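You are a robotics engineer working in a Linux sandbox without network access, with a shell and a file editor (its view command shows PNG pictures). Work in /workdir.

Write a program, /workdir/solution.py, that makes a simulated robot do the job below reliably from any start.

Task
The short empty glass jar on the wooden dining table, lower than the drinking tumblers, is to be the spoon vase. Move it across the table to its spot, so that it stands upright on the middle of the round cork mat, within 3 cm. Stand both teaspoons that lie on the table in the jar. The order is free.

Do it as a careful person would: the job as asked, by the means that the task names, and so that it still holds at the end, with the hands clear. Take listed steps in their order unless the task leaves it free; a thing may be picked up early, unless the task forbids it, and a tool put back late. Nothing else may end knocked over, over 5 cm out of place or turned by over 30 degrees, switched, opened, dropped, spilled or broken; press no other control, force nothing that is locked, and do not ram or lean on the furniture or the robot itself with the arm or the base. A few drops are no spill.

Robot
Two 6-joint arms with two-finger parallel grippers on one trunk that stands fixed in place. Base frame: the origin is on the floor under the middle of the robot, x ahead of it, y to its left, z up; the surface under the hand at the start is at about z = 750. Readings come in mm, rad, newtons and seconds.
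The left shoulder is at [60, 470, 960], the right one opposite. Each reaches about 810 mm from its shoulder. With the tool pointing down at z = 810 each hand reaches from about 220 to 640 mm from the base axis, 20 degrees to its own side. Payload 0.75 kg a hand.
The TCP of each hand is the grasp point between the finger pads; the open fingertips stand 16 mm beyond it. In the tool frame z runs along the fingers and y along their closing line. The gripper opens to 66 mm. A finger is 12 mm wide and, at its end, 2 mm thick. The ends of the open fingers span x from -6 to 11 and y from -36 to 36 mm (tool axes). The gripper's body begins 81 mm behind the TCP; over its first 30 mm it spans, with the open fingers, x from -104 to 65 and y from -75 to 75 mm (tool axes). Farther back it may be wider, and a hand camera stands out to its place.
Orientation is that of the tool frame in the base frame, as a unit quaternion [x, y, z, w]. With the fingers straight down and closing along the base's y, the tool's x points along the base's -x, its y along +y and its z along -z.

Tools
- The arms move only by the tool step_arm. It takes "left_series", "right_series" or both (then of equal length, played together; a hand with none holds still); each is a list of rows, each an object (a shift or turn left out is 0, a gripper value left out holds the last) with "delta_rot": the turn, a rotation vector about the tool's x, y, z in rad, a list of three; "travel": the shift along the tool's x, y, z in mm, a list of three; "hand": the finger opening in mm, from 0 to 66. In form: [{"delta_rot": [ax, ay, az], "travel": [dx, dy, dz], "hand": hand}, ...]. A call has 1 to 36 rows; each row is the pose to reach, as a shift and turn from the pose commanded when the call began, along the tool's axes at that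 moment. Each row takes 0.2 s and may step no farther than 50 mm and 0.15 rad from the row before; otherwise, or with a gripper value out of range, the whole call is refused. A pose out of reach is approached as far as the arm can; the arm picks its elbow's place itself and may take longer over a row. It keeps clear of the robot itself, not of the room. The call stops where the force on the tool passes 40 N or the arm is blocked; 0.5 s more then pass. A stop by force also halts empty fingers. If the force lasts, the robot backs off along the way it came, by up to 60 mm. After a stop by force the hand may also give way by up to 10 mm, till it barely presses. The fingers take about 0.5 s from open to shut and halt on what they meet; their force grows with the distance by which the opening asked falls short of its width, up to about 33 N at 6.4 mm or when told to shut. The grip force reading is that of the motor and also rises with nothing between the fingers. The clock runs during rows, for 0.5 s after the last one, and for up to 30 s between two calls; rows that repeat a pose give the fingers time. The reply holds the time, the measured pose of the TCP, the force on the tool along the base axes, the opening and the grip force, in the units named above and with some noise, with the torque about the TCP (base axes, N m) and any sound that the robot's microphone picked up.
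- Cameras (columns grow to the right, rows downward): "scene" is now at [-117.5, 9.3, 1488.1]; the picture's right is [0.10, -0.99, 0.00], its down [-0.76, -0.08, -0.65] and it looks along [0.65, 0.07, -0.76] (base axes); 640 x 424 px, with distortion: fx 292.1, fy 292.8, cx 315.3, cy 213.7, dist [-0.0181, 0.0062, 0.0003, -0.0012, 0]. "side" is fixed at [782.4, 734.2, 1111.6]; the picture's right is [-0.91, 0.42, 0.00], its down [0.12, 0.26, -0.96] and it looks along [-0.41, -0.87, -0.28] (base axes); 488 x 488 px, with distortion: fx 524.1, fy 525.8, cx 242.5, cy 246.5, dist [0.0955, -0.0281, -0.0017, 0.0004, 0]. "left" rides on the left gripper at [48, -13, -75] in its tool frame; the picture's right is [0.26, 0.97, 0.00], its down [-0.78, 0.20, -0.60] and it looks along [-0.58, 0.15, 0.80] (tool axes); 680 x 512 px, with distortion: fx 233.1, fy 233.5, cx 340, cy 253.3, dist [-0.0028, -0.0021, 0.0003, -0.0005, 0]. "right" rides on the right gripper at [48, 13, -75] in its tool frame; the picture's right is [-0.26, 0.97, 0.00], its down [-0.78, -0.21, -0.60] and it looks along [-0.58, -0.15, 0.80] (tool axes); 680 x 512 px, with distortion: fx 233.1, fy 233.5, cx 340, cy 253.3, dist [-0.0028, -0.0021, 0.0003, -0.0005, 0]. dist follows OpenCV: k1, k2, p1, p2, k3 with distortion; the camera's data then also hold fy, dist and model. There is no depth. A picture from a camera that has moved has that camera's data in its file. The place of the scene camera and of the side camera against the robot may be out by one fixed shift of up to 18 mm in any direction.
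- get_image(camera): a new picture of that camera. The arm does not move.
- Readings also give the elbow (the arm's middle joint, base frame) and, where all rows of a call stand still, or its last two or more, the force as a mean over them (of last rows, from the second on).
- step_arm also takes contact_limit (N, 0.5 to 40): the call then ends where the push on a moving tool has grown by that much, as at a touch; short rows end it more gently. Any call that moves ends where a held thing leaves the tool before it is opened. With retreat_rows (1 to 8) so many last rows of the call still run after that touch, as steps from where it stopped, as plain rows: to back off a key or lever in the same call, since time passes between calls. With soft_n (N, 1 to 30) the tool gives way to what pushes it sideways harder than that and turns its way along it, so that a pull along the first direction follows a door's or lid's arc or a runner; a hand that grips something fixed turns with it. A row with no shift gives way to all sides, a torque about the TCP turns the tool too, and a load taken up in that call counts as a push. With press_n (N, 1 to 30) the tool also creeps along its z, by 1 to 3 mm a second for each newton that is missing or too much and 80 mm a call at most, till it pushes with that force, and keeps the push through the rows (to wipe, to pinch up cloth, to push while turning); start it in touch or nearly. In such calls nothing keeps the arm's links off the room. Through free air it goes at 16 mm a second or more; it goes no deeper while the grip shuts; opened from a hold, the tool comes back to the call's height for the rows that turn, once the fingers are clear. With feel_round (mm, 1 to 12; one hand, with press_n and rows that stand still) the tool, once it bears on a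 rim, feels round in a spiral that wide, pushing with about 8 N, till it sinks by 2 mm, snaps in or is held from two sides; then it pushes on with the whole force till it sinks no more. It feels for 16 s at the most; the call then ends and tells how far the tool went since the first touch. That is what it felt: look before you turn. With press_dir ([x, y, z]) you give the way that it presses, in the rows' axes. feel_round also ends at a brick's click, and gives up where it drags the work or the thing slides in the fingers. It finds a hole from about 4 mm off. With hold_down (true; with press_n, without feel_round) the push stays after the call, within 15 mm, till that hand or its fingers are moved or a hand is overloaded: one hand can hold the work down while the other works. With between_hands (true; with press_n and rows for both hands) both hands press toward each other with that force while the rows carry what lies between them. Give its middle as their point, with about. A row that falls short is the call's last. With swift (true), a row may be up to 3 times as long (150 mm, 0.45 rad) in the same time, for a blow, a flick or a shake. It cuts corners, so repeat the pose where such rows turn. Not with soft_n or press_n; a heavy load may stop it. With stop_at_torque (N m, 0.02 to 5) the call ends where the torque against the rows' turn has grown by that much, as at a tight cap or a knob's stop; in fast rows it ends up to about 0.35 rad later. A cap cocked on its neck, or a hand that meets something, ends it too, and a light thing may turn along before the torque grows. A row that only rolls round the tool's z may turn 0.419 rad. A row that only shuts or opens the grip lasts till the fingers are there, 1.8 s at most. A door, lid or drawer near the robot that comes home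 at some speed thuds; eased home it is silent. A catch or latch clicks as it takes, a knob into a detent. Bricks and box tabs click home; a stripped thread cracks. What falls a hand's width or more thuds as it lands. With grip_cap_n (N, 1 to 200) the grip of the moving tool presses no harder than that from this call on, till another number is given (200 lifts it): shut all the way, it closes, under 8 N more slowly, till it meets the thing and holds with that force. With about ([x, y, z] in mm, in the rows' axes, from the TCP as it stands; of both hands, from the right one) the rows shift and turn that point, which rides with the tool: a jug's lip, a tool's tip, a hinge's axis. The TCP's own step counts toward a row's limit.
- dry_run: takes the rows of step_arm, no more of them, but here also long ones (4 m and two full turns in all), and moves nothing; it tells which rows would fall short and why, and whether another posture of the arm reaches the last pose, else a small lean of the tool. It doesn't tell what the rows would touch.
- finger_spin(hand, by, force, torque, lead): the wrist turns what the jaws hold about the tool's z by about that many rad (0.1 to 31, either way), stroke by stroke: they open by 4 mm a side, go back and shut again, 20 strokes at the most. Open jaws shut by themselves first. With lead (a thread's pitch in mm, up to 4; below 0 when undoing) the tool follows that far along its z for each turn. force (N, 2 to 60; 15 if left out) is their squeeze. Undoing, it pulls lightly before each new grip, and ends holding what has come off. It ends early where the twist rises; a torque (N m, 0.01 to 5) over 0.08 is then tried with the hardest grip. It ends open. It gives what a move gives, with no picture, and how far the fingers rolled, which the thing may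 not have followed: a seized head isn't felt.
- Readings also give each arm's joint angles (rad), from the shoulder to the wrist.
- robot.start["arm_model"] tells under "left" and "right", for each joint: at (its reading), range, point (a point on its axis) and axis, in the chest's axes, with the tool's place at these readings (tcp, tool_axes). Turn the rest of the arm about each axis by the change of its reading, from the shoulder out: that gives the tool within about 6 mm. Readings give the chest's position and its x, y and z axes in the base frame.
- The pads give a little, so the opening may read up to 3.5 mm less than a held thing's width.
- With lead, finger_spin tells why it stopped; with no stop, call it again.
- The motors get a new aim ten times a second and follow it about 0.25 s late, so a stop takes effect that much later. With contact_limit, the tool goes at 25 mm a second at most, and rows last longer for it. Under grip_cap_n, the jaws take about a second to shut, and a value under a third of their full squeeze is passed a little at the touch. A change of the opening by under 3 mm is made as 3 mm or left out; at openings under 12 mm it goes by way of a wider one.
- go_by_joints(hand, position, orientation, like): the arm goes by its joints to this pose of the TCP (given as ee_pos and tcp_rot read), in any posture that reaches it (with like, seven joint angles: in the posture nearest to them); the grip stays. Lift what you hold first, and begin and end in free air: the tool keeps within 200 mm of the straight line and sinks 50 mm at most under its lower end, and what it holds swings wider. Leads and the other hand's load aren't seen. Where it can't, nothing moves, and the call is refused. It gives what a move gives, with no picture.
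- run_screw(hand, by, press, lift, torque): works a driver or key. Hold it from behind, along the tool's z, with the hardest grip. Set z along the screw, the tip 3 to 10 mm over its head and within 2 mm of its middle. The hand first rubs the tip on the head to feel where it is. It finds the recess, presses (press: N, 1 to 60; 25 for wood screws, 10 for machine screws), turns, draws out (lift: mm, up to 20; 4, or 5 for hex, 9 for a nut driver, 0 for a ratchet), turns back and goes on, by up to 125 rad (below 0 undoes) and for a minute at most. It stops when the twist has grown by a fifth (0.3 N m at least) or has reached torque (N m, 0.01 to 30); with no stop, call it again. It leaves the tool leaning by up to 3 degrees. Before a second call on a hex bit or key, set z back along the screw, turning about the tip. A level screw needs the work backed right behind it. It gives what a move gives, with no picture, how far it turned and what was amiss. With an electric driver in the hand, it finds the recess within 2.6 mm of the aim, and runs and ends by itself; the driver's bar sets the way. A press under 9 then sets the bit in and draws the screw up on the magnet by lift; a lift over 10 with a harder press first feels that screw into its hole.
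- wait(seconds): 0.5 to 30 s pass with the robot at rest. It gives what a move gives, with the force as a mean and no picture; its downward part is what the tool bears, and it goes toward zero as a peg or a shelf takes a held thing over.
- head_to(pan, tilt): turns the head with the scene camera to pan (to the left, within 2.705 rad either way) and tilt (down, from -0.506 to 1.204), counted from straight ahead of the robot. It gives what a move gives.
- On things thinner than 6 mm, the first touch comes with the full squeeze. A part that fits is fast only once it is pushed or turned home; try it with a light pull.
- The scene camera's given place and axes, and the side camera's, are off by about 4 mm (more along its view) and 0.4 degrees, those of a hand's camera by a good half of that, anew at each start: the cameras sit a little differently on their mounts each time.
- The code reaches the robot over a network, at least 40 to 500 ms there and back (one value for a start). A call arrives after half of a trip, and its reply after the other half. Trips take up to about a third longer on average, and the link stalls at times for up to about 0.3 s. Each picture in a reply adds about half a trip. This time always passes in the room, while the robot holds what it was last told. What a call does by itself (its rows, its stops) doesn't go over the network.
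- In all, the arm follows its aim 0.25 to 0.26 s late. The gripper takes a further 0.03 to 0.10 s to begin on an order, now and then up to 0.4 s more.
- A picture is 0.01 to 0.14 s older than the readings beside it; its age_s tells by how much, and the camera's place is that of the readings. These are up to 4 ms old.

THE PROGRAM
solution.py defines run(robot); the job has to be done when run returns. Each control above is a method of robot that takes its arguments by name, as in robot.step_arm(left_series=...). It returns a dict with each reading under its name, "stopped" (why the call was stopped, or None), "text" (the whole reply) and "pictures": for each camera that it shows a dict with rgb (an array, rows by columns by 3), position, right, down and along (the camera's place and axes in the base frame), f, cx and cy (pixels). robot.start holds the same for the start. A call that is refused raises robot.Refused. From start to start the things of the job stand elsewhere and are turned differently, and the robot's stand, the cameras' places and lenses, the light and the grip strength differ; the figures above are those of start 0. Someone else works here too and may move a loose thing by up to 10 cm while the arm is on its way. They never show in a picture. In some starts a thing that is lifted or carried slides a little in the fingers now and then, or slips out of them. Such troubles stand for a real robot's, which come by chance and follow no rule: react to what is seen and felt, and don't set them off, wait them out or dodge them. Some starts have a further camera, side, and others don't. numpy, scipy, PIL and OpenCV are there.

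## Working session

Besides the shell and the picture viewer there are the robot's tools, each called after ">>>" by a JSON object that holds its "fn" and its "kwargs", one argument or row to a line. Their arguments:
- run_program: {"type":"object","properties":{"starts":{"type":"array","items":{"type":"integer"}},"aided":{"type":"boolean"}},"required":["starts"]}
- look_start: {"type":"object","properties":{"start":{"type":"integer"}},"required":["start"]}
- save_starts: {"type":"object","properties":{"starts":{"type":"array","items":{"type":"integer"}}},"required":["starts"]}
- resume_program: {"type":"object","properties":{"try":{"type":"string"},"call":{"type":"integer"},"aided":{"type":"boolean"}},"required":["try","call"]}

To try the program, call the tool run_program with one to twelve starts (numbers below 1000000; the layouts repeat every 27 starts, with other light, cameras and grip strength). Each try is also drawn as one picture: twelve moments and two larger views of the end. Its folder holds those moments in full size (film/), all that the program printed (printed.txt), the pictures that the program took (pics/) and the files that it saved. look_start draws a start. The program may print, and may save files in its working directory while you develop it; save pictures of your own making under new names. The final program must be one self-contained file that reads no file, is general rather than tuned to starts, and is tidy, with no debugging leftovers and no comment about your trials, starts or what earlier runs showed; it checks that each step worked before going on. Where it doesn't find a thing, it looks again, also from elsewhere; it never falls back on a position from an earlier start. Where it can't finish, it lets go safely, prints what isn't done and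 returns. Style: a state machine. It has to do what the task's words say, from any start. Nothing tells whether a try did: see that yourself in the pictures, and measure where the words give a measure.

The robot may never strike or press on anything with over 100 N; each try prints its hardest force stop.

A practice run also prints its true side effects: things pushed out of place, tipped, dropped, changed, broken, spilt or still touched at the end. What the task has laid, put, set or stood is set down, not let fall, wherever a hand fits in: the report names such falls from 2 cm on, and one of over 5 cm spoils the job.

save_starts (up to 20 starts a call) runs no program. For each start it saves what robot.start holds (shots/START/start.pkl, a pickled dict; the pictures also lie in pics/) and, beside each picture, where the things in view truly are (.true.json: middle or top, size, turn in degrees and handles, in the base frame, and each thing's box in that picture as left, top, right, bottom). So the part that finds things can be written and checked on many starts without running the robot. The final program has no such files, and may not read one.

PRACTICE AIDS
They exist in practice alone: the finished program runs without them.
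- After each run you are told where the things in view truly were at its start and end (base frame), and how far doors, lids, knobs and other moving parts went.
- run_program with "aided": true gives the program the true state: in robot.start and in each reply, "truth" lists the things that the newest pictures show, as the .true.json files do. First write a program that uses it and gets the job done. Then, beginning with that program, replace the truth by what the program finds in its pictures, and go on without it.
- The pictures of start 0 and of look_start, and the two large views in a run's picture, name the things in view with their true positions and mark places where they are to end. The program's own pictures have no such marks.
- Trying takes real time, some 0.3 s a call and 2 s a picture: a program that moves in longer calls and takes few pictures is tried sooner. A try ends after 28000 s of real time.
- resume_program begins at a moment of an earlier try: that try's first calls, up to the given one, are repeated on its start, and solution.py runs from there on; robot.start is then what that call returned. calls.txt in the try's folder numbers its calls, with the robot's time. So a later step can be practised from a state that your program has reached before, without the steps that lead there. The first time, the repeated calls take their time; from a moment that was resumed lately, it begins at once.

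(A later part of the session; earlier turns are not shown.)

```bash
cd /workdir && cp -r src src_v4 && wc -l src/*.py && cat src/a_geometry.py src/b_vision.py
```

```text
  229 src/a_geometry.py
  396 src/b_vision.py
   76 src/c_things.py
  214 src/d_arm.py
  100 src/e_plans.py
  609 src/f_job.py
 1624 total
"""Stand the jelly jar on the cork mat, then stand both teaspoons in the jar.

Things are found by matching their known outlines to edges in the pictures. The same
matches feed a Kalman filter that learns how far each hand and camera truly is from its
readings. A state machine moves the things and looks at the result of every step.

Lengths are in mm and angles in rad. A pose is a 4 x 4 matrix in the base frame.
"""

import collections
import copy
import functools
import itertools

import cv2
import numpy as np
from scipy.spatial.transform import Rotation

TABLE_Z = 750.0
MAT_RADIUS, MAT_HEIGHT = 74.6, 12.0
JAR_PROFILE = ((30.0, 0.0), (33.3, 4.5), (33.3, 59.0), (28.0, 73.0), (28.0, 88.0))  # radius, z
JAR_RADIUS, JAR_HEIGHT, JAR_FLOOR, JAR_MOUTH = 34.0, 88.0, 5.0, 25.0
SPOON_HALF = 72.0  # a spoon's x runs from its handle's end at -72 to its bowl's tip at 72
WORK_AREA = ((230.0, 830.0), (-620.0, 460.0))
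DEG = np.pi / 180
UP = np.array([0.0, 0.0, 1.0])


# ----------------------------------------------------------------------------- geometry

def about_x(angle):
    c, s = np.cos(angle), np.sin(angle)
    return np.array([[1, 0, 0], [0, c, -s], [0, s, c]])


def about_y(angle):
    c, s = np.cos(angle), np.sin(angle)
    return np.array([[c, 0, s], [0, 1, 0], [-s, 0, c]])


def about_z(angle):
    c, s = np.cos(angle), np.sin(angle)
    return np.array([[c, -s, 0], [s, c, 0], [0, 0, 1]])


def rotation(vector):
    return cv2.Rodrigues(np.array(vector, float))[0]


def rotation_vector(matrix):
    return Rotation.from_matrix(matrix).as_rotvec()


def make_pose(position=(0, 0, 0), axes=None):
    pose = np.eye(4)
    pose[:3, 3] = position
    if axes is not None:
        pose[:3, :3] = axes
    return pose


def invert(pose):
    return make_pose(-pose[:3, 3] @ pose[:3, :3], pose[:3, :3].T)


def carry(pose, points):
    """Points given in the pose's own frame, in the frame that the pose is given in."""
    return np.asarray(points, float) @ pose[:3, :3].T + pose[:3, 3]


def shifted(pose, shift):
    return make_pose(pose[:3, 3] + shift, pose[:3, :3])


def nudged(pose, change):
    """The pose shifted by change[:3] and turned in its place by change[3:]."""
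    return make_pose(pose[:3, 3] + change[:3], rotation(change[3:]) @ pose[:3, :3])


def difference(goal, pose):
    """The change that nudges pose onto goal."""
    return np.r_[goal[:3, 3] - pose[:3, 3], rotation_vector(goal[:3, :3] @ pose[:3, :3].T)]


def between(start, goal, mm, rad):
    """Poses from start (left out) to goal, in steps of at most this size."""
    change = difference(goal, start)
    count = 1 + int(max(np.linalg.norm(change[:3]) / mm, np.linalg.norm(change[3:]) / rad))
    return [nudged(start, change * k / count) for k in range(1, count + 1)]


def heading(vector):
    return np.arctan2(vector[1], vector[0])


def level(angle):
    return np.array([np.cos(angle), np.sin(angle), 0.0])


def gap(a, b):
    """The distance between two places as seen from above."""
    return float(np.hypot(a[0] - b[0], a[1] - b[1]))


def tool_axes(azimuth, tilt):
    """The fingers point along the azimuth, tilt away from straight down, camera below."""
    return about_z(azimuth) @ about_y(np.pi - tilt)


def degrees(first, last, step):
    return np.arange(first, last + 1, step) * DEG


def spread(mm, deg):
    """Standard deviations of a shift and a turn, as six numbers."""
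    return np.r_[np.broadcast_to(mm, 3), np.broadcast_to(deg, 3) * DEG]


# --------------------------------------------------------------------------- kinematics

UPPER_ARM, ELBOW_SET, FOREARM, HAND = np.hypot(300, 59.5), np.arctan2(59.5, 300), 300.0, 199.7
JOINT_LOW = np.array([-3.054, -1.815, 0.3, -3.054, -1.832, -3.054])
JOINT_HIGH = np.array([3.054, 1.221, 3.106, 3.054, 2.199, 3.054])


class Chain:
    """One arm's six joints: base yaw, shoulder, elbow, forearm roll, wrist pitch, roll."""

    def __init__(self, side):
        self.sign = 1 if side == "right" else -1
        self.shoulder = np.array([60.0, -470.0 * self.sign, 960.0])

    def elbow(self, q):
        slope = q[1] + ELBOW_SET
        return self.shoulder + UPPER_ARM * (np.sin(slope) * level(self.sign * q[0])
                                            + np.cos(slope) * UP)

    def forward(self, q):
        forearm = about_z(self.sign * q[0]) @ about_y(q[1] + q[2])
        axes = forearm @ about_z(self.sign * q[3]) @ about_y(q[4]) @ about_z(self.sign * q[5])
        return make_pose(self.elbow(q) + FOREARM * forearm[:, 2] + HAND * axes[:, 2], axes)

    def inverse(self, pose):
        """The elbow-up postures that reach the pose, whatever the joints' ranges."""
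        wrist = pose[:3, 3] - HAND * pose[:3, 2] - self.shoulder
        reach = np.linalg.norm(wrist)
        if not 50 < reach < UPPER_ARM + FOREARM - 0.1:
            return []
        at_shoulder = np.arccos((UPPER_ARM**2 + reach**2 - FOREARM**2) / (2 * UPPER_ARM * reach))
        at_wrist = np.arccos((FOREARM**2 + reach**2 - UPPER_ARM**2) / (2 * FOREARM * reach))
        slope = np.arccos(wrist[2] / reach)
        upper, lower = slope - at_shoulder - ELBOW_SET, slope + at_wrist
        m = (about_z(heading(wrist)) @ about_y(lower)).T @ pose[:3, :3]
        return [np.array([self.sign * heading(wrist), upper, lower - upper,
                          self.sign * heading(flip * m[:2, 2]),
                          flip * np.arccos(np.clip(m[2, 2], -1, 1)),
                          self.sign * np.arctan2(flip * m[2, 1], -flip * m[2, 0])])
                for flip in (1, -1)]


# ------------------------------------------------------------------------------- belief

class Belief:
    """A joint Gaussian over named blocks of unknowns."""

    def __init__(self):
        self.slots = {}
        self.mean = np.zeros(0)
        self.cov = np.zeros((0, 0))

    def __getitem__(self, name):
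        return self.mean[self.slots[name]]

    def reset(self, name, sigmas):
        if name not in self.slots:
            self.slots[name] = len(self.mean) + np.arange(len(sigmas))
            self.mean = np.pad(self.mean, (0, len(sigmas)))
            self.cov = np.pad(self.cov, (0, len(sigmas)))
        self.fade(name, 0.0, sigmas)

    def fade(self, name, kept, sigmas):
        """Keeps a share of what is known about a block; the rest is drawn anew."""
        slot = self.slots[name]
        self.mean[slot] *= kept
        self.cov[slot] *= kept
        self.cov[:, slot] *= kept
        self.cov[slot, slot] += (1 - kept**2) * np.square(sigmas)

    def at(self, mean):
        other = copy.copy(self)
        other.mean = mean
        return other

    def released(self, name, value, sigmas):
        """A copy in which all that is known of a block is that it lies near value."""
        other = copy.deepcopy(self)
        other.reset(name, sigmas)
        other.mean[other.slots[name]] = value
        return other

    def adopt(self, other):
        self.mean, self.cov = other.mean, other.cov

    def updated(self, errors, names, sigmas, guess=None, robust=True):
        """Iterated Kalman update towards errors(belief) = 0, which depend on these blocks.

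        Gives the new belief, how surprising the errors were, and the sigmas that were used.
        """
        x = self.mean if guess is None else guess
        used = sigmas
        for _ in range(3):
            error = errors(self.at(x))
            slope = np.zeros((len(error), len(x)))
            for i in np.concatenate([self.slots[name] for name in names]):
                step = np.zeros(len(x))
                step[i] = 1e-4
                slope[:, i] = (errors(self.at(x + step)) - error) / 1e-4
            innovation = slope @ (x - self.mean) - error
            for _ in range(3 if robust else 1):
                weight = np.linalg.inv(slope @ self.cov @ slope.T + np.diag(used**2))
                gain = self.cov @ slope.T @ weight
                if robust:
                    left = innovation - slope @ gain @ innovation
                    used = sigmas * np.sqrt(1 + (2 * left / sigmas) ** 2)
            x = self.mean + gain @ innovation
        result = self.at(x)
        cov = self.cov - gain @ slope @ self.cov
        result.cov = (cov + cov.T) / 2
        return result, float(innovation @ weight @ innovation), used


# ------------------------------------------------------------------------------- shapes

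def membership(labels):
    """A points x parts matrix that tells to which part of an outline each point belongs."""
    return (np.array(labels)[:, None] == np.unique(labels)).astype(float)


class Shape:
    """What a thing looks like.

    outline(eye) gives points on its outline and their tangents, in the shape's own frame,
    running counter-clockwise as seen from the eye (K x 3, so K outlines at once).
    contrast(step) tells how much a step in (light, steel, cork), inside less outside, is
    its edge; from clear_edge on it stands out. The outline is right to within roughness.
    It is searched for on a grid of places and yaws. A find, and the twins that it could be
    mistaken for, are refined by turns.
    """

    clear_edge, roughness = 0.1, 0.5
    grid_step, yaws, turns, twins = 3.5, np.zeros(1), np.zeros(1), ()


class Mat(Shape):
    clear_edge, grid_step = 0.08, 6.0
    parts = membership(np.arange(40) // 8)

    def outline(self, eye):
        a = np.linspace(0, 2 * np.pi, 40, endpoint=False)
        points = np.c_[MAT_RADIUS * np.cos(a), MAT_RADIUS * np.sin(a), np.full(40, MAT_HEIGHT)]
        return points[None], np.c_[-np.sin(a), np.cos(a), 0 * a][None]

    def contrast(self, step):
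        return np.maximum(step[..., 2] + 0.3 * step[..., 0], -0.5 * step[..., 1])


class Spoon(Shape):
    grid_step, yaws, turns = 3.0, degrees(0, 354, 6), degrees(-4, 4, 2)
    twins = (make_pose(axes=about_z(np.pi)),)
    END_WIDTH, NECK_WIDTH, NECK_X, BOWL_WIDTH = 7.7, 3.6, 28.0, 14.7  # half widths
    HANDLE_Z = 3.0
    TAPER = 2 * (END_WIDTH - NECK_WIDTH) / (SPOON_HALF + NECK_X)

    def __init__(self, first=-SPOON_HALF, bowl_z=6.5):
        x = np.linspace(4 - SPOON_HALF, self.NECK_X - 4, 10)
        side = np.c_[x, -np.interp(x, (-SPOON_HALF, self.NECK_X), (self.END_WIDTH, self.NECK_WIDTH)),
                     np.full(10, self.HANDLE_Z)]
        a = np.linspace(-2.5, 2.5, 13)
        length = (SPOON_HALF - self.NECK_X) / 2
        bowl = np.c_[SPOON_HALF + length * (np.cos(a) - 1), self.BOWL_WIDTH * np.sin(a),
                     np.full(13, bowl_z)]
        end = [(-SPOON_HALF, y, self.HANDLE_Z) for y in (-2.5, 0, 2.5)]
        points = np.vstack([side, side * (1, -1, 1), bowl, end])
        tangents = np.vstack([[(1, 0, 0)] * 10, [(-1, 0, 0)] * 10,
                              np.c_[-np.sin(a), self.BOWL_WIDTH / length * np.cos(a), 0 * a],
                              [(0, -1, 0)] * 3])
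        wanted = points[:, 0] >= first
        self.points, self.tangents = points[wanted], tangents[wanted]
        self.parts = membership(np.repeat(range(6), (10, 10, 4, 5, 4, 3))[wanted])

    def outline(self, eye):
        return self.points[None], self.tangents * np.sign(eye[:, 2])[:, None, None]

    def contrast(self, step):
        return step[..., 1]


class Vessel(Shape):
    """An upright body of revolution, from its profile and the number of points per piece."""

    def __init__(self, profile, counts, clear_edge, darker=0.0, lighter=0.0, greyer=0.0):
        self.radius, self.z = np.array(profile, float).T
        self.counts, self.clear_edge = counts, clear_edge
        self.darker, self.lighter, self.greyer = darker, lighter, greyer
        self.parts = membership(np.arange(2 * sum(counts)) * 6 // (2 * sum(counts)))

    def outline(self, eye):
        radius, z = self.radius, self.z
        flare = np.diff(radius) / np.diff(z)
        away = np.maximum(np.hypot(eye[:, :1], eye[:, 1:2]), 1.0)
        grazing = np.arccos(np.clip((radius[:-1] + flare * (eye[:, 2:] - z[:-1])) / away, -1, 1))
        facing = np.arctan2(eye[:, 1:2], eye[:, :1])
        lowest = np.pi * (eye[:, 2:] < 0)  # where the outline crosses the foot's rim
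        reach = (np.arange(self.counts[0]) + 0.5) / self.counts[0] * np.abs(grazing[:, 1:2] - lowest)
        ring = (reach > np.abs(grazing[:, :1] - lowest)).astype(int)

        def place(r, height, angle):
            r, height, angle = np.broadcast_arrays(r, height, facing + angle)
            return np.stack([r * np.cos(angle), r * np.sin(angle), height], -1)

        def half(side, ahead):
            share = (np.arange(self.counts[0]) + 0.5 + ahead) / self.counts[0]
            angle = lowest + share * (grazing[:, 1:2] - lowest)
            pieces = [place(radius[ring], z[ring], side * angle)]
            for k, count in enumerate(self.counts[1:], 1):
                share = (np.arange(count) + 0.5 + ahead) / count
                pieces.append(place(radius[k] + share * (radius[k + 1] - radius[k]),
                                    z[k] + share * (z[k + 1] - z[k]), side * grazing[:, k:k + 1]))
            return np.concatenate(pieces, 1)

        points = np.concatenate([half(1, 0), half(-1, 0)], 1)
        return points, 10 * (np.concatenate([half(1, 0.02), half(-1, -0.02)], 1) - points)

    def contrast(self, step):
        light, steel = step[..., 0], step[..., 1]
        return np.maximum(-self.darker * light, self.lighter * light + self.greyer * steel)


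class FallenVessel(Vessel):
    """The same on its side, with its mouth towards x."""

    roughness = 0.9
    grid_step, yaws, turns = 6.0, degrees(0, 350, 10), degrees(-8, 8, 2)
    twins = (make_pose((-22, 0, 0), about_z(np.pi)),)

    def foot(self):
        return make_pose((-self.z[-1] / 2, 0, self.radius.max()), about_y(np.pi / 2))

    def outline(self, eye):
        points, tangents = super().outline(carry(invert(self.foot), eye))
        return carry(self.foot, points), tangents @ self.foot[:3, :3].T

    def contrast(self, step):
        return 2 * step[..., 2] - step[..., 0]


class Fingertips(Shape):
    clear_edge = 0.5

    def __init__(self, opening):
        y = opening / 2
        corners = np.array([(14.4, y + 12, -10), (9.1, y + 1, 16), (9.1, y, 16), (-0.7, y, 16),
                            (-5.6, y, -10)])
        edges = ((0, 1, (0.3, 0.5, 0.7, 0.9)), (2, 3, (0.3, 0.5, 0.7)), (3, 4, (0.15, 0.3, 0.45)))
        points = np.array([corners[a] + k * (corners[b] - corners[a])
                           for a, b, shares in edges for k in shares])
        tangents = np.array([corners[b] - corners[a] for a, b, shares in edges for _ in shares])
        self.points = np.vstack([points, points * (1, -1, 1)])
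        self.tangents = np.vstack([tangents, tangents * (-1, 1, -1)]) / 20
        self.parts = membership(np.arange(20) // 10)

    def outline(self, eye):
        return self.points[None], self.tangents[None]

    def contrast(self, step):
        return -step[..., 0]


MAT, SPOON = Mat(), Spoon()
HELD_SPOON = Spoon(first=-20.0, bowl_z=4.5)
JAR = Vessel(JAR_PROFILE, (5, 8, 2, 2), clear_edge=0.1, darker=1.0, lighter=0.3)
FALLEN_JAR = FallenVessel(JAR_PROFILE, (3, 7, 3, 3), clear_edge=0.06)
TUMBLER = Vessel(((28, 0), (29, 4), (33.3, 115)), (1, 14), clear_edge=0.1, darker=0.8, lighter=1.0)
SHAKER = Vessel(((18, 0), (19, 4), (22, 35), (16, 66), (18, 77)), (3, 4, 4, 1), clear_edge=0.2,
                darker=1.0, greyer=2.0)


# ------------------------------------------------------------------------------- vision

FINGER_SHADOW = np.array([(-1, 0, 16), (9, 0, 16), (17, 23, -29), (28, 22, -43), (28, 45, -52),
                          (10, 45, -70), (-24, 0, -72), (-24, 0, -56)], float)


class View:
    """One picture. For a hand camera, arm is the arm that carries it."""

    def __init__(self, picture, arms, camera, fingers_hide=True):
        self.name = camera
        self.arm = arms.get(camera)
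        self.readings = {arm: arm.q.copy() for arm in arms.values()}
        u, _, v = np.linalg.svd(np.array([picture[k] for k in ("right", "down", "along")]).T)
        self.told = make_pose(picture["position"], u @ v)
        self.focal = np.array([picture["f"], picture.get("fy", picture["f"])])
        self.centre = np.array([picture["cx"], picture["cy"]])
        self.distortion = np.array(picture.get("dist", np.zeros(5)), float)
        self.rgb = np.asarray(picture["rgb"], np.float32)[..., :3]
        self.free = np.ones(self.rgb.shape[:2], np.float32)
        self.layers = {}
        if self.arm:
            self.mount = invert(self.arm.chain.forward(self.arm.q)) @ self.told
            if fingers_hide:
                self.hide_fingers(self.arm.belief)
        else:
            black = (self.rgb.max(-1) < 90) & (np.ptp(self.rgb, axis=-1) < 22)
            black = cv2.morphologyEx(black.astype(np.uint8), cv2.MORPH_OPEN, np.ones((9, 9), np.uint8))
            self.free -= cv2.dilate(black, np.ones((7, 7), np.uint8))

    def hide_fingers(self, belief):
        to_camera = invert(nudged(self.mount, belief[self.name + " camera"]))
        for side in (1, -1):
            v = carry(to_camera, (FINGER_SHADOW + (0, self.arm.opening / 2, 0)) * (1, side, 1))
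            corners = (v[:, :2] / v[:, 2:] * self.focal + self.centre).round().astype(np.int32)
            cv2.fillPoly(self.free, [corners], 0)
        self.free = cv2.erode(self.free, np.ones((11, 11), np.uint8))

    def pose(self, belief):
        if not self.arm:
            return nudged(self.told, belief[self.name + " camera"])
        tool = self.arm.tool(belief, self.readings[self.arm])
        return tool @ nudged(self.mount, belief[self.name + " camera"])

    def unknowns(self):
        return {self.name + " camera"} | (self.arm.unknowns() if self.arm else set())

    def pixels(self, points):
        """Where points given in the camera's frame show."""
        depth = np.maximum(points[..., 2], 1.0)
        x, y = points[..., 0] / depth, points[..., 1] / depth
        k1, k2, p1, p2, k3 = self.distortion.tolist()
        r = np.minimum(x * x + y * y, 4.0)
        scale = 1 + r * (k1 + r * (k2 + r * k3))
        return np.stack([x * scale + 2 * p1 * x * y + p2 * (r + 2 * x * x),
                         y * scale + 2 * p2 * x * y + p1 * (r + 2 * y * y)], -1) * self.focal + self.centre

    def sample(self, pixels, blur):
        """(light, steel, cork, free) at these pixels (K x M x 2); free is 0 where nothing shows."""
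        blur = round(blur, 1)
        if blur not in self.layers:
            rgb = cv2.GaussianBlur(self.rgb, (0, 0), blur)
            red, green, blue = np.moveaxis(rgb, -1, 0)
            self.layers[blur] = np.dstack([np.log(rgb.mean(-1) + 10), (blue - 0.65 * red) / 100,
                                           np.log((green + 15) / (red + 15)), self.free])
        return cv2.remap(self.layers[blur], pixels.astype(np.float32), None, cv2.INTER_LINEAR,
                         borderMode=cv2.BORDER_CONSTANT)

    def trace(self, shape, poses):
        """A shape's outline at poses in the camera's frame: points, pixels, outward normals."""
        axes, places = poses[:, :3, :3].transpose(0, 2, 1), poses[:, None, :3, 3]
        points, tangents = shape.outline(-np.einsum("kij,kj->ki", axes, places[:, 0]))
        seen = points @ axes + places
        pixels = self.pixels(seen)
        along = self.pixels(seen + 0.2 * tangents @ axes) - pixels
        along /= np.linalg.norm(along, axis=-1, keepdims=True) + 1e-9
        return points, pixels, np.stack([-along[..., 1], along[..., 0]], -1)

    def scores(self, shape, poses, slack):
        """How well the shape shows at each pose in the camera's frame, give or take slack mm."""
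        scale = self.focal[0] / max(np.median(np.linalg.norm(poses[:, :3, 3], axis=1)), 60.0)
        blur = max(0.5, 0.5 * slack * scale)
        scores = []
        for first in range(0, len(poses), 8000):
            _, pixels, normals = self.trace(shape, poses[first:first + 8000])
            across = normals * (0.4 + blur)
            along = across[..., ::-1] * (1, -1)
            inside, outside, beyond, ahead, behind = (
                self.sample(pixels + offset, blur)
                for offset in (-across, across, 3 * across, along, -along))
            free = np.minimum(inside[..., 3], beyond[..., 3]) > 0.99
            edge = shape.contrast(inside - outside)
            clutter = sum(np.maximum(shape.contrast(step), shape.contrast(-step))
                          for step in (ahead - behind, outside - beyond))
            support = free * np.tanh(edge / (shape.clear_edge + clutter))
            parts = (support @ shape.parts + 0.4) / (free @ shape.parts + 1)
            whole = support.sum(1) / np.maximum(free.sum(1), 0.75 * free.shape[1])
            weakest = np.sort(parts, 1)[:, :2].mean(1)
            scores.append(np.sqrt(np.maximum(whole, 0) * np.maximum(weakest, 0)))
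        return np.concatenate(scores)

    def change(self, earlier):
        """How much each pixel has changed since a view from the same place, from 0 to 1."""
        now, before = (np.log(cv2.GaussianBlur(view.rgb, (0, 0), 0.6) + 25) for view in (self, earlier))
        now -= np.median(now - before, axis=(0, 1))
        near = cv2.getStructuringElement(cv2.MORPH_CROSS, (3, 3))
        change = np.maximum(now - cv2.dilate(before, near), cv2.erode(before, near) - now).max(-1)
        return cv2.GaussianBlur(np.maximum(change, 0) / (np.abs(change) + 0.15), (0, 0), 0.6)

    def without(self, earlier):
        """A copy in which what an earlier view showed alike is hidden."""
        changed = (cv2.blur(self.change(earlier), (9, 9)) > 0.15).astype(np.uint8)
        other = copy.copy(self)
        other.free, other.layers = self.free * cv2.dilate(changed, np.ones((19, 19), np.uint8)), {}
        return other

    def newcomer(self, earlier, shape, poses):
        """How well the shape, at each pose in the camera's frame, fits what an earlier view lacks."""
        layers = np.dstack([self.change(earlier), self.free])
        _, pixels, normals = self.trace(shape, poses)
        margin = max(2.0, 4.5 * self.focal[0] / np.median(poses[:, 2, 3]))
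        inside, outside = (cv2.remap(layers, (pixels + k * normals).astype(np.float32), None, cv2.INTER_LINEAR)
                           for k in (-0.7, margin))
        return ((inside - outside)[..., 0] * np.minimum(inside, outside)[..., 1]).mean(1)

    def bars(self, lines):
        """How well a narrow bar shows along lines of points (K x M x 3) in the camera's frame.

        Gives the points' pixels, the support at each, and a bar's half width in pixels.
        """
        pixels = self.pixels(lines)
        along = pixels[:, -1:] - pixels[:, :1]
        half = Spoon.END_WIDTH * self.focal[0] / np.median(lines[..., 2]) + 1.5
        across = half * along[..., ::-1] * (1, -1) / (np.linalg.norm(along, axis=-1, keepdims=True) + 1e-6)
        middle, left, right = (self.sample(pixels + k * across, half / 6) for k in (0, 1, -1))
        left_step, right_step = (middle - left)[..., :3], (middle - right)[..., :3]
        larger = np.maximum(np.linalg.norm(left_step, axis=-1), np.linalg.norm(right_step, axis=-1))
        ridge = np.maximum(np.sum(left_step * right_step, -1), 0) / (larger + 1e-6)
        return pixels, np.tanh((ridge / 0.2) ** 2) * (np.minimum(left, right)[..., 3] > 0.99), half

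    def edges(self, shape, pose, reach):
        """The strongest edge within reach pixels of each point of the outline.

        Gives the points, their edges' pixels, the normals, and the edges' strength, which
        is below 0 where a point is hidden.
        """
        points, pixels, normals = (a[0] for a in self.trace(shape, pose[None]))
        offsets = np.arange(-reach - 1.5, reach + 1.6, 0.5)
        profile = self.sample(pixels[:, None] + normals[:, None] * offsets[:, None], 0.7)
        strength = shape.contrast(profile[:, :-4] - profile[:, 4:]) / shape.clear_edge
        offsets = offsets[2:-2]
        best = 1 + np.argmax((strength * np.exp(-0.5 * (offsets / reach) ** 2))[:, 1:-1], 1)
        before, peak, after = (strength[np.arange(len(best)), best + k] for k in (-1, 0, 1))
        fine = np.clip(0.5 * (before - after) / np.minimum(before - 2 * peak + after, -1e-6), -1, 1)
        found = pixels + normals * (offsets[best] + 0.5 * fine)[:, None]
        free = profile[..., 3].min(1) > 0.99
        return points, found, normals, np.where(free, np.maximum(peak, 0), -1.0)


def poses_at(places, yaws):
    """Upright poses at all these places, each with all these yaws."""
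    poses = np.array([make_pose(axes=about_z(yaw)) for yaw in yaws])[None].repeat(len(places), 0)
    poses[..., :3, 3] = np.asarray(places)[:, None]
    return poses.reshape(-1, 4, 4)


def bare_table(x, y):
    return np.full(np.shape(x), TABLE_Z)


def grid(area, step, floor):
    x, y = np.meshgrid(*(np.arange(low, high + 0.01, step) for low, high in area), indexing="ij")
    return np.stack([x, y, floor(x, y)], -1)


def around(place, radius):
    return tuple((centre - radius, centre + radius) for centre in place[:2])


def runs_on(view, pose):
    """Whether a piece of cutlery, at this pose in the camera's frame, is longer than a spoon."""
    probes = [[(x, y, Spoon.HANDLE_Z) for y in (-20, -3, 0, 3, 20)] for x in (-88, 88)]
    _, steel, _, free = np.moveaxis(view.sample(view.pixels(carry(pose, probes)), 0.7), -1, 0)
    ridge = steel[:, 1:-1].max(1) - np.maximum(steel[:, 0], steel[:, -1])
    return bool(np.any(ridge * free.min(1) > 1.5 * SPOON.clear_edge))


def search(view, belief, shape, area, count, floor):
    """The likeliest places of a shape that rests in an area, as (score, pose), best first.

    floor gives the height of the surface at places.
    """
    to_camera = invert(view.pose(belief))
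    step = shape.grid_step
    places = grid(area, step, floor)
    if shape is SPOON:
        flat = view.sample(view.pixels(carry(to_camera, places + Spoon.HANDLE_Z * UP)), 0.7)
        ridge = cv2.morphologyEx(flat[..., 1].copy(), cv2.MORPH_TOPHAT, np.ones((7, 7), np.uint8))
        ridge *= cv2.erode(flat[..., 3], np.ones((3, 3), np.uint8))
        places = places.reshape(-1, 3)[np.argsort(-ridge, axis=None)[:500 + ridge.size // 20]]
    poses = poses_at(places.reshape(-1, 3), shape.yaws)
    scores = view.scores(shape, to_camera @ poses, step)
    found = []
    for _ in range(count + 3):
        best = poses[np.argmax(scores)]
        scores[np.linalg.norm(poses[:, :3, 3] - best[:3, 3], axis=1) < 32] = -1
        close = np.concatenate([
            poses_at(grid(around(pose[:, 3], 2 * step), step / 3, floor).reshape(-1, 3),
                     heading(pose[:, 0]) + shape.turns)
            for pose in [best] + [best @ twin for twin in shape.twins]])
        fine = view.scores(shape, to_camera @ close, step / 2)
        best = close[np.argmax(fine)]
        if not (shape is SPOON and runs_on(view, to_camera @ best)):
            found.append((float(fine.max()), best))
    return sorted(found, key=lambda entry: -entry[0])[:count]


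def leaning_handles():
    """Points along the handle, top first, for each way that a spoon can lean in the jar."""
    tips = [(x, y, JAR_FLOOR) for x in range(-28, 1, 4) for y in range(-20, 21, 4) if np.hypot(x, y) < 29]
    lines = []
    for tip, rim in itertools.product(np.array(tips), (JAR_MOUTH - 6, JAR_MOUTH - 2)):
        along = (rim, 0, JAR_HEIGHT) - tip
        lines.append(tip + np.outer(np.linspace(138, 55, 14), along / np.linalg.norm(along)))
    return np.concatenate([lines @ about_z(angle).T for angle in np.arange(0, 360, 4) * DEG])


def clearest_bars(bars, least):
    """The indices of the lines that show in several views at once, one for each bar."""
    while True:
        scores = np.mean([support.mean(1) for _, support, _ in bars], 0)
        best = np.argmax(scores)
        if scores[best] < least:
            return
        yield best
        for pixels, support, half in bars:
            support *= np.linalg.norm(pixels[:, :, None] - pixels[best], axis=-1).min(-1) > 1.3 * half
```

```bash
cd /workdir && cat src/c_things.py
```

```text
# ------------------------------------------------------------------------------- things

class Thing:
    """A thing whose pose is in the belief: in the base frame, or in the tool that holds it."""

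    def __init__(self, name, shape):
        self.name, self.shape = name, shape
        self.origin = self.holder = None

    def put(self, belief, pose, sigmas, holder=None):
        self.origin, self.holder = pose, holder
        belief.reset(self.name, sigmas)

    def own_pose(self, belief):
        return nudged(self.origin, belief[self.name])

    def pose(self, belief, readings=None):
        if not self.holder:
            return self.own_pose(belief)
        return self.holder.tool(belief, readings and readings[self.holder]) @ self.own_pose(belief)

    def unknowns(self):
        return {self.name} | (self.holder.unknowns() if self.holder else set())


class Match:
    """A shape's outline drawn onto the edges of a view.

    relative(belief) is the shape's pose in the camera's frame; it shows near the given pose.
    """

    def __init__(self, view, shape, pose, relative, unknowns, prior, reaches=(6, 3, 2)):
        self.view, self.relative, self.unknowns = view, relative, sorted(unknowns)
        self.belief, self.quality, self.visible = prior, 0.0, 0.0
        for reach in reaches:
            points, pixels, normals, strength = view.edges(shape, pose, reach)
            clear = strength > 0.6
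            if clear.sum() < 6:
                return
            self.points, self.pixels, self.normals = points[clear], pixels[clear], normals[clear]
            scale = view.focal[0] / np.linalg.norm(carry(pose, self.points), axis=1)
            noise = np.hypot(0.6, shape.roughness * scale)
            self.belief, self.surprise, self.sigmas = prior.updated(
                self.errors, self.unknowns, noise, self.belief.mean)
            pose = relative(self.belief)
        self.visible = np.mean(strength >= 0)
        self.quality = np.sum(np.abs(self.errors(self.belief)) < 1.3 * noise) / np.sum(strength >= 0)

    def errors(self, belief):
        shown = self.view.pixels(carry(self.relative(belief), self.points))
        return np.sum((shown - self.pixels) * self.normals, axis=1)

    def good(self):
        return self.visible > 0.3 and self.quality > 0.6


def track(belief, view, thing, shape, near, looseness, shown=None):
    """Measures a thing that shows near this pose of its own. True if it is clearly there.

    If the view agrees with where the thing was, it teaches the hand's and the camera's
    errors as well. Otherwise the thing has moved, and its old place is forgotten.
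    """
    def relative(state):
        return invert(view.pose(state)) @ thing.pose(state, view.readings)

    loose = belief.released(thing.name, difference(near, thing.origin), looseness)
    first = relative(loose) if shown is None else invert(view.pose(belief)) @ shown
    match = Match(view, shape, first, relative, view.unknowns() | thing.unknowns(), loose)
    if match.good():
        unmoved, surprise, _ = belief.updated(match.errors, match.unknowns, match.sigmas,
                                              match.belief.mean, robust=False)
        belief.adopt(unmoved if surprise < match.surprise + 16 else match.belief)
        thing.shape = shape
    return match.good()
```

```bash
cd /workdir && cat src/d_arm.py src/e_plans.py
```

```text
# --------------------------------------------------------------------------------- arms

JOINT_ERRORS = np.array([0.7, 0.7, 0.7, 2.0, 2.0, 2.0]) * DEG
PLAY = spread(1.5, 0.35)  # what the joints' errors leave unexplained; it changes with posture
FULL_OPENING = 66.0

# Friction keeps a joint's reading off its aim, by at least this much as it rises or falls.
RISING_LAG = np.array([-2.5, 5.0, 1.0, -8.0, -3.5, -4.0]) / 1000
FALLING_LAG = np.array([3.0, 8.0, 12.0, 4.5, 5.5, 4.0]) / 1000
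SAG_PER_REACH = np.array([0.0, 0.07, 0.0, 0.0, 0.0, 0.0]) / 1000

# Balls (x, y, z, radius) that cover a finger, with y from its pad, and the rest of the hand.
FINGER_BALLS = np.array([(4, 1, 11, 5), (4, 5, -3, 9), (4, 10, -20, 15), (2, 15, -48, 26)], float)
BODY_BALLS = np.array([(x, y, -98, 22) for x in (-18, 18) for y in (-57, -19, 19, 57)]
                      + [(-76, y, -120, 32) for y in (-10, 10)] + [(48, y, -84, 22) for y in (-10, 10)]
                      + [(-10, 0, -140, 45), (0, 0, -200, 42)], float)
SPOON_BALLS = np.array([(x, 0, 3, 8) for x in range(-64, 30, 22)] + [(45, 0, 3, 15), (62, 0, 3, 11)],
                       float)
NO_LOAD = np.zeros((0, 4))


class Setback(Exception):
    """A step has not worked."""


class Arm:
    """Moves one hand to true poses, in spite of the joints' errors and friction."""

    def __init__(self, side, robot, belief, on_reply):
        self.side, self.robot, self.belief, self.on_reply = side, robot, belief, on_reply
        self.chain = Chain(side)
        self.q = self.aim = self.opening = None
        self.asked = FULL_OPENING
        self.load = NO_LOAD
        self.trail = []  # the postures that the arm has come by since its fingers last moved
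        belief.reset(side + " joints", JOINT_ERRORS)
        belief.reset(side + " play", PLAY)
        belief.reset(side + " camera", spread(2.2, 0.3))

    def read(self, reply):
        q = np.delete(reply[self.side + "_joint angles"], 2)
        if self.q is None:
            self.aim = q
        else:
            self.belief.fade(self.side + " play", np.exp(-0.6 * np.linalg.norm(q - self.q)), PLAY)
        self.q, self.opening = q, max(reply[self.side + "_grip_width"], 0.0)

    def unknowns(self):
        return {self.side + " joints", self.side + " play"}

    def tool(self, belief=None, q=None):
        belief = belief or self.belief
        pose = self.chain.forward((self.q if q is None else q) + belief[self.side + " joints"])
        return nudged(pose, belief[self.side + " play"])

    def postures(self, pose):
        """The joint readings at which the tool truly has this pose."""
        found = self.chain.inverse(nudged(pose, -self.belief[self.side + " play"]))
        return [(q - self.belief[self.side + " joints"] + np.pi) % (2 * np.pi) - np.pi for q in found]

    def courses(self, poses):
        """The ways through these poses that keep off the joints' ends, as (strain, postures).

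        A straight wrist is hard to steer, and a straight elbow makes friction read as force.
        """
        for course in map(np.array, zip(*map(self.postures, poses))):
            margin = min((course - JOINT_LOW).min(), (JOINT_HIGH - course).min())
            wrist = np.abs(course[:, 4]).min()
            if margin > 0.07 and wrist > 0.2 and np.abs(np.diff(course, axis=0)).max(initial=0) < 1.5:
                stretch = max(65 * DEG - course[:, 2].min(), 0) / (12 * DEG)
                twist = np.abs(course[:, 3]).max() / (90 * DEG)
                yield 0.1 / margin + 0.15 / wrist**2 + stretch**2 + twist**4, course

    def room(self, q, obstacles, opening, load=NO_LOAD):
        """The least distance of the arm and a load from upright cylinders (x, y, radius, top)."""
        finger = FINGER_BALLS + (0, opening / 2, 0, 0)
        balls = np.vstack([finger, finger * (1, -1, 1, 1), load, BODY_BALLS])
        tool = self.tool(q=q)
        centres = carry(tool, balls[:, :3])
        centres = np.vstack([centres, np.linspace(centres[-1], self.chain.elbow(q), 5)])
        radii = np.r_[balls[:, 3], np.full(5, 45.0)]
        x, y, radius, top = np.array(obstacles, float).reshape(-1, 4).T[..., None]
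        beside = np.hypot(centres[:, 0] - x, centres[:, 1] - y) - radius
        above = centres[:, 2] - top
        away = np.where(np.minimum(beside, above) > 0, np.hypot(beside, above), np.maximum(beside, above))
        return float((away - radii).min(initial=1e3))

    def lag_for(self, lag, start, goal):
        """The lag that the joints will have at goal, coming from start with this lag."""
        falling = FALLING_LAG + SAG_PER_REACH * gap(self.chain.forward(goal) @ (0, 0, -150, 1),
                                                    self.chain.shoulder)
        lag = np.where(goal > start + 0.001, np.minimum(lag, RISING_LAG), lag)
        return np.where(goal < start - 0.001, np.maximum(lag, falling), lag)

    def call(self, control, **arguments):
        """False if the force reading has ended the call early."""
        try:
            reply = getattr(self.robot, control)(**arguments)
        except self.robot.Refused as refusal:
            raise Setback(f"the {self.side} arm refused a move: {refusal}") from refusal
        self.on_reply(reply)
        if reply["stopped"]:
            self.aim = self.q
            if "force" not in reply["stopped"]:
                raise Setback(f"the {self.side} arm {reply['stopped']}")
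        if "would meet" in reply["text"]:
            self.aim = self.q
            raise Setback(f"the {self.side} arm comes too close to the robot itself")
        return not reply["stopped"]

    def aim_at(self, aim):
        """Gives the joints an aim outright; all other moves only add to the last one."""
        pose = self.chain.forward(aim)
        if self.call("go_by_joints", hand=self.side, position=pose[:3, 3].tolist(),
                     orientation=Rotation.from_matrix(pose[:3, :3]).as_quat().tolist(),
                     like=np.insert(aim, 2, 0.0).tolist()):
            self.aim = aim

    def follow(self, way):
        """Goes through the postures that way() gives, and on from where a force stops it."""
        if not self.trail or np.abs(self.q - self.trail[-1]).max() > 0.04:
            self.trail.append(self.q)
        if not any(self.play(way()) for _ in range(3)):
            raise Setback(f"the {self.side} arm is held up")
        if np.abs(self.q - self.aim).max() > 0.15:
            self.aim_at(self.aim)

    def play(self, postures):
        """Sends aims that lead the postures by as much as the joints will lag."""
        q, lag, aims = self.q, self.q - self.aim, []
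        for posture in postures:
            lag = self.lag_for(lag, q, posture)
            q = np.where(np.abs(posture - q) > 0.001, posture, q)
            aims.append(q - lag)
        return self.send(aims)

    def send(self, aims):
        poses = [self.chain.forward(self.aim)]
        for aim in aims:
            poses += between(poses[-1], self.chain.forward(aim), 48.0, 0.14)
        for first in range(0, len(poses) - 1, 35):
            rows = [{"travel": row[:3, 3].tolist(), "delta_rot": rotation_vector(row[:3, :3]).tolist()}
                    for row in invert(poses[first]) @ np.array(poses[first + 1:first + 36])]
            if not self.call("step_arm", **{self.side + "_series": rows + rows[-1:]}):
                return False
        self.aim = aims[-1]
        return True

    def swing(self, goal):
        """Goes to a posture with all joints turning evenly, and eases in and out."""
        def way():
            poses = [self.chain.forward(q) for q in np.linspace(self.q, goal, 11)]
            steps = np.abs([difference(b, a) for a, b in zip(poses, poses[1:])])
            count = 3 + int(12 * max(np.linalg.norm(steps[:, :3], axis=1).max() / 45,
                                     np.linalg.norm(steps[:, 3:], axis=1).max() / 0.13,
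                                     np.abs(goal - self.q).max() / 1.3))
            speeds = np.minimum(np.minimum(np.arange(1, count + 1), np.arange(count, 0, -1)), 3)
            return self.q + np.outer(np.cumsum(speeds) / speeds.sum(), goal - self.q)

        self.follow(way)

    def move(self, goal, step=15.0):
        """Goes to a pose on a straight line, step mm to a row."""
        def way():
            course = [self.q]
            for pose in between(self.tool(), goal, step, 0.08):
                postures = self.postures(pose)
                if not postures:
                    raise Setback(f"the {self.side} arm cannot reach that far")
                course.append(min(postures, key=lambda q: np.abs(q - course[-1]).max()))
            return course[1:]

        self.follow(way)

    def withdraw(self, shift):
        """Shifts the hand, and draws it towards the shoulder as far as its reach demands."""
        pose = self.tool()
        inward = level(heading(self.chain.shoulder - pose[:3, 3]))
        goals = [shifted(pose, shift + back * inward) for back in range(0, 200, 10)]
        self.move(next((goal for goal in goals if any(q[2] > 30 * DEG for q in self.postures(goal))), pose))

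    def miss(self, goal):
        return goal[:3, 3] - self.tool()[:3, 3]

    def settle(self, goal, tolerance=1.5, step=15.0):
        for _ in range(4):
            self.move(goal, step=step)
            if np.linalg.norm(self.miss(goal)) < tolerance:
                return

    def touch_down(self, goal, beyond):
        """Lowers the hand towards goal, and at most beyond mm farther, until it is lightly borne."""
        free_lag = self.q - self.aim
        for _ in range(20):
            height = self.tool()[2, 3]
            if height < goal[2, 3] - beyond:
                break
            self.move(shifted(goal, (height - 4 - goal[2, 3]) * UP))
            if self.tool()[2, 3] > height - 1.2 and height < goal[2, 3] + beyond:
                self.send([0.3 * self.aim + 0.7 * (self.q - free_lag)])
                return True
        return False

    def grip(self, opening):
        rows = {self.side + "_series": [{"hand": opening}] * 3}
        self.asked, self.trail = opening, []
        if not any(self.call("step_arm", **rows) for _ in range(3)):
            raise Setback(f"the {self.side} fingers are held up")

    def blocked(self):
        """Whether something between the fingers keeps them wider than they were asked to be."""
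        return self.opening > max(self.asked + 1.0, 5.0)


# -------------------------------------------------------------------------------- plans

CAMERA, SIGHT = np.array([48.0, 0, -75]), np.array([-0.12, 0, 0.99])  # the view past the fingers
TIP, TIP_HALF = np.array([4.2, 0, 16]), 4.9  # the middle and half the length of a fingertip's edge
NECK_FOOT = 74.5  # the fingers keep above the jar's shoulder
CARRY_HEIGHT, RIGHTING_HEIGHT = 30.0, 16.0
LIGHT_HOLD, FIRM_HOLD = 53.0, 49.0  # openings asked for on the jar's neck, which is 56 wide
SPOON_OPENING, RELEASE_OPENING = 40.0, 26.0
SPOON_TIP = np.array([SPOON_HALF, 0, 3.5])
# The way of a spoon's tip into the jar: (past the jar's axis, above its foot). It ends on the
# near side of the floor, which leaves room for another spoon to lean across the middle.
WAY_IN = ((-50, JAR_HEIGHT + 100), (-8, JAR_HEIGHT + 28), (-10, 58), (-17, JAR_FLOOR + 4))

Plan = collections.namedtuple("Plan", "cost arm settings start")


def outlook(target, axes, distance):
    """The tool's pose, with these axes, from which its camera sees target at this distance."""
    return make_pose(target - axes @ (CAMERA + distance * SIGHT), axes)


def backed(pose, back, up):
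    """The pose drawn back along the fingers, though never downwards, and raised."""
    x, y, z = -back * pose[:3, 2]
    return shifted(pose, (x, y, max(z, 0) + up))


def neck_grip(tilt, roll=0.0, azimuth=0.0):
    """The tool's pose for holding the jar by its neck, in a frame at the jar's foot."""
    axes = tool_axes(azimuth, tilt) @ about_z(roll)
    height = NECK_FOOT + TIP_HALF * np.sin(tilt) + 14 * max(-np.cos(tilt), 0)
    tip = height * UP + 8 * np.sin(tilt) * level(azimuth)
    return make_pose(tip - axes @ TIP, axes)


def righting(lying, foot, turn):
    """The jar's frames on its way from lying to standing at foot, turned by so much."""
    frames = []
    for share in np.linspace(0, 1, 6):
        rise = share * np.pi / 2
        axes = about_z(heading(lying[:, 0]) + share * turn) @ about_y(np.pi / 2 - rise)
        height = RIGHTING_HEIGHT + JAR_RADIUS * np.cos(rise) + JAR_HEIGHT / 2 * np.sin(rise)
        middle = (1 - share) * lying[:3, 3] + share * foot + height * UP
        frames.append(make_pose(middle - JAR_HEIGHT / 2 * axes[:, 2], axes))
    return [lying @ FALLEN_JAR.foot, *frames, shifted(frames[-1], -RIGHTING_HEIGHT * UP)]


def handle_grip(spoon, hold, lean, roll, skew=0.0):
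    """The tool's pose for pinching a lying spoon at x = hold, leaning towards its bowl.

    With no roll the camera is on the bowl's side, with half a turn on the other.
    """
    axes = tool_axes(heading(spoon[:, 0]) + np.pi + skew, -lean) @ about_z(roll)
    tip = carry(spoon, (hold, 0, 0)) + TIP_HALF * abs(np.sin(lean)) * UP
    return make_pose(tip - axes @ TIP, axes)


def way_in(jar, in_hand, azimuth, incline):
    """The tool's poses for standing the spoon in the jar, its handle leaning off the hand."""
    axes = tool_axes(azimuth, np.pi / 2 - incline) * (1, -1, -1)
    return [make_pose(jar + past * level(azimuth) + height * UP - axes @ SPOON_TIP, axes)
            @ invert(in_hand) for past, height in WAY_IN]


def jar_route(start, goal, obstacles):
    """Places along a short way that keeps the jar clear, with one bend at the most."""
    x, y, radius, _ = np.array(obstacles, float).reshape(-1, 4).T[..., None]

    def cost(bend):
        way = np.vstack([np.linspace(start, bend, 20), np.linspace(bend, goal, 21)[1:]])
        room = np.hypot(way[:, 0] - x, way[:, 1] - y) - radius - JAR_RADIUS
        crowding = np.maximum(35 - room, 0).max(1, initial=0) ** 2 + np.maximum(15 - room, 0).sum(1)
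        first, second = gap(start, bend), gap(bend, goal)
        return first + second + 0.3 * abs(first - second) + crowding.sum()

    bends = grid(around((start + goal) / 2, 240), 20, bare_table).reshape(-1, 3)
    return [start, min(bends, key=cost), goal]


def best_plan(options, poses, obstacles, opening, sequel=lambda arm, *settings: 0.0):
    """The cheapest of the options (cost, arm, settings) whose poses are in reach and have room.

    sequel gives the cost of what has to follow an option.
    """
    best = Plan(np.inf, None, None, None)
    for cost, arm, settings in sorted(options, key=lambda option: option[0]):
        if cost >= best.cost:
            break
        for strain, course in arm.courses(poses(arm, *settings)):
            total = cost + strain + 0.1 * np.abs(course[0] - arm.q).sum()
            if total < best.cost:
                room = min(arm.room(q, obstacles[arm], opening) for q in course)
                total += (max(30 - room, 0) / 8) ** 2 if room > -4 else np.inf
            if total < best.cost:
                total += sequel(arm, *settings)
            if total < best.cost:
                best = Plan(total, arm, settings, course[0])
    return best
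```

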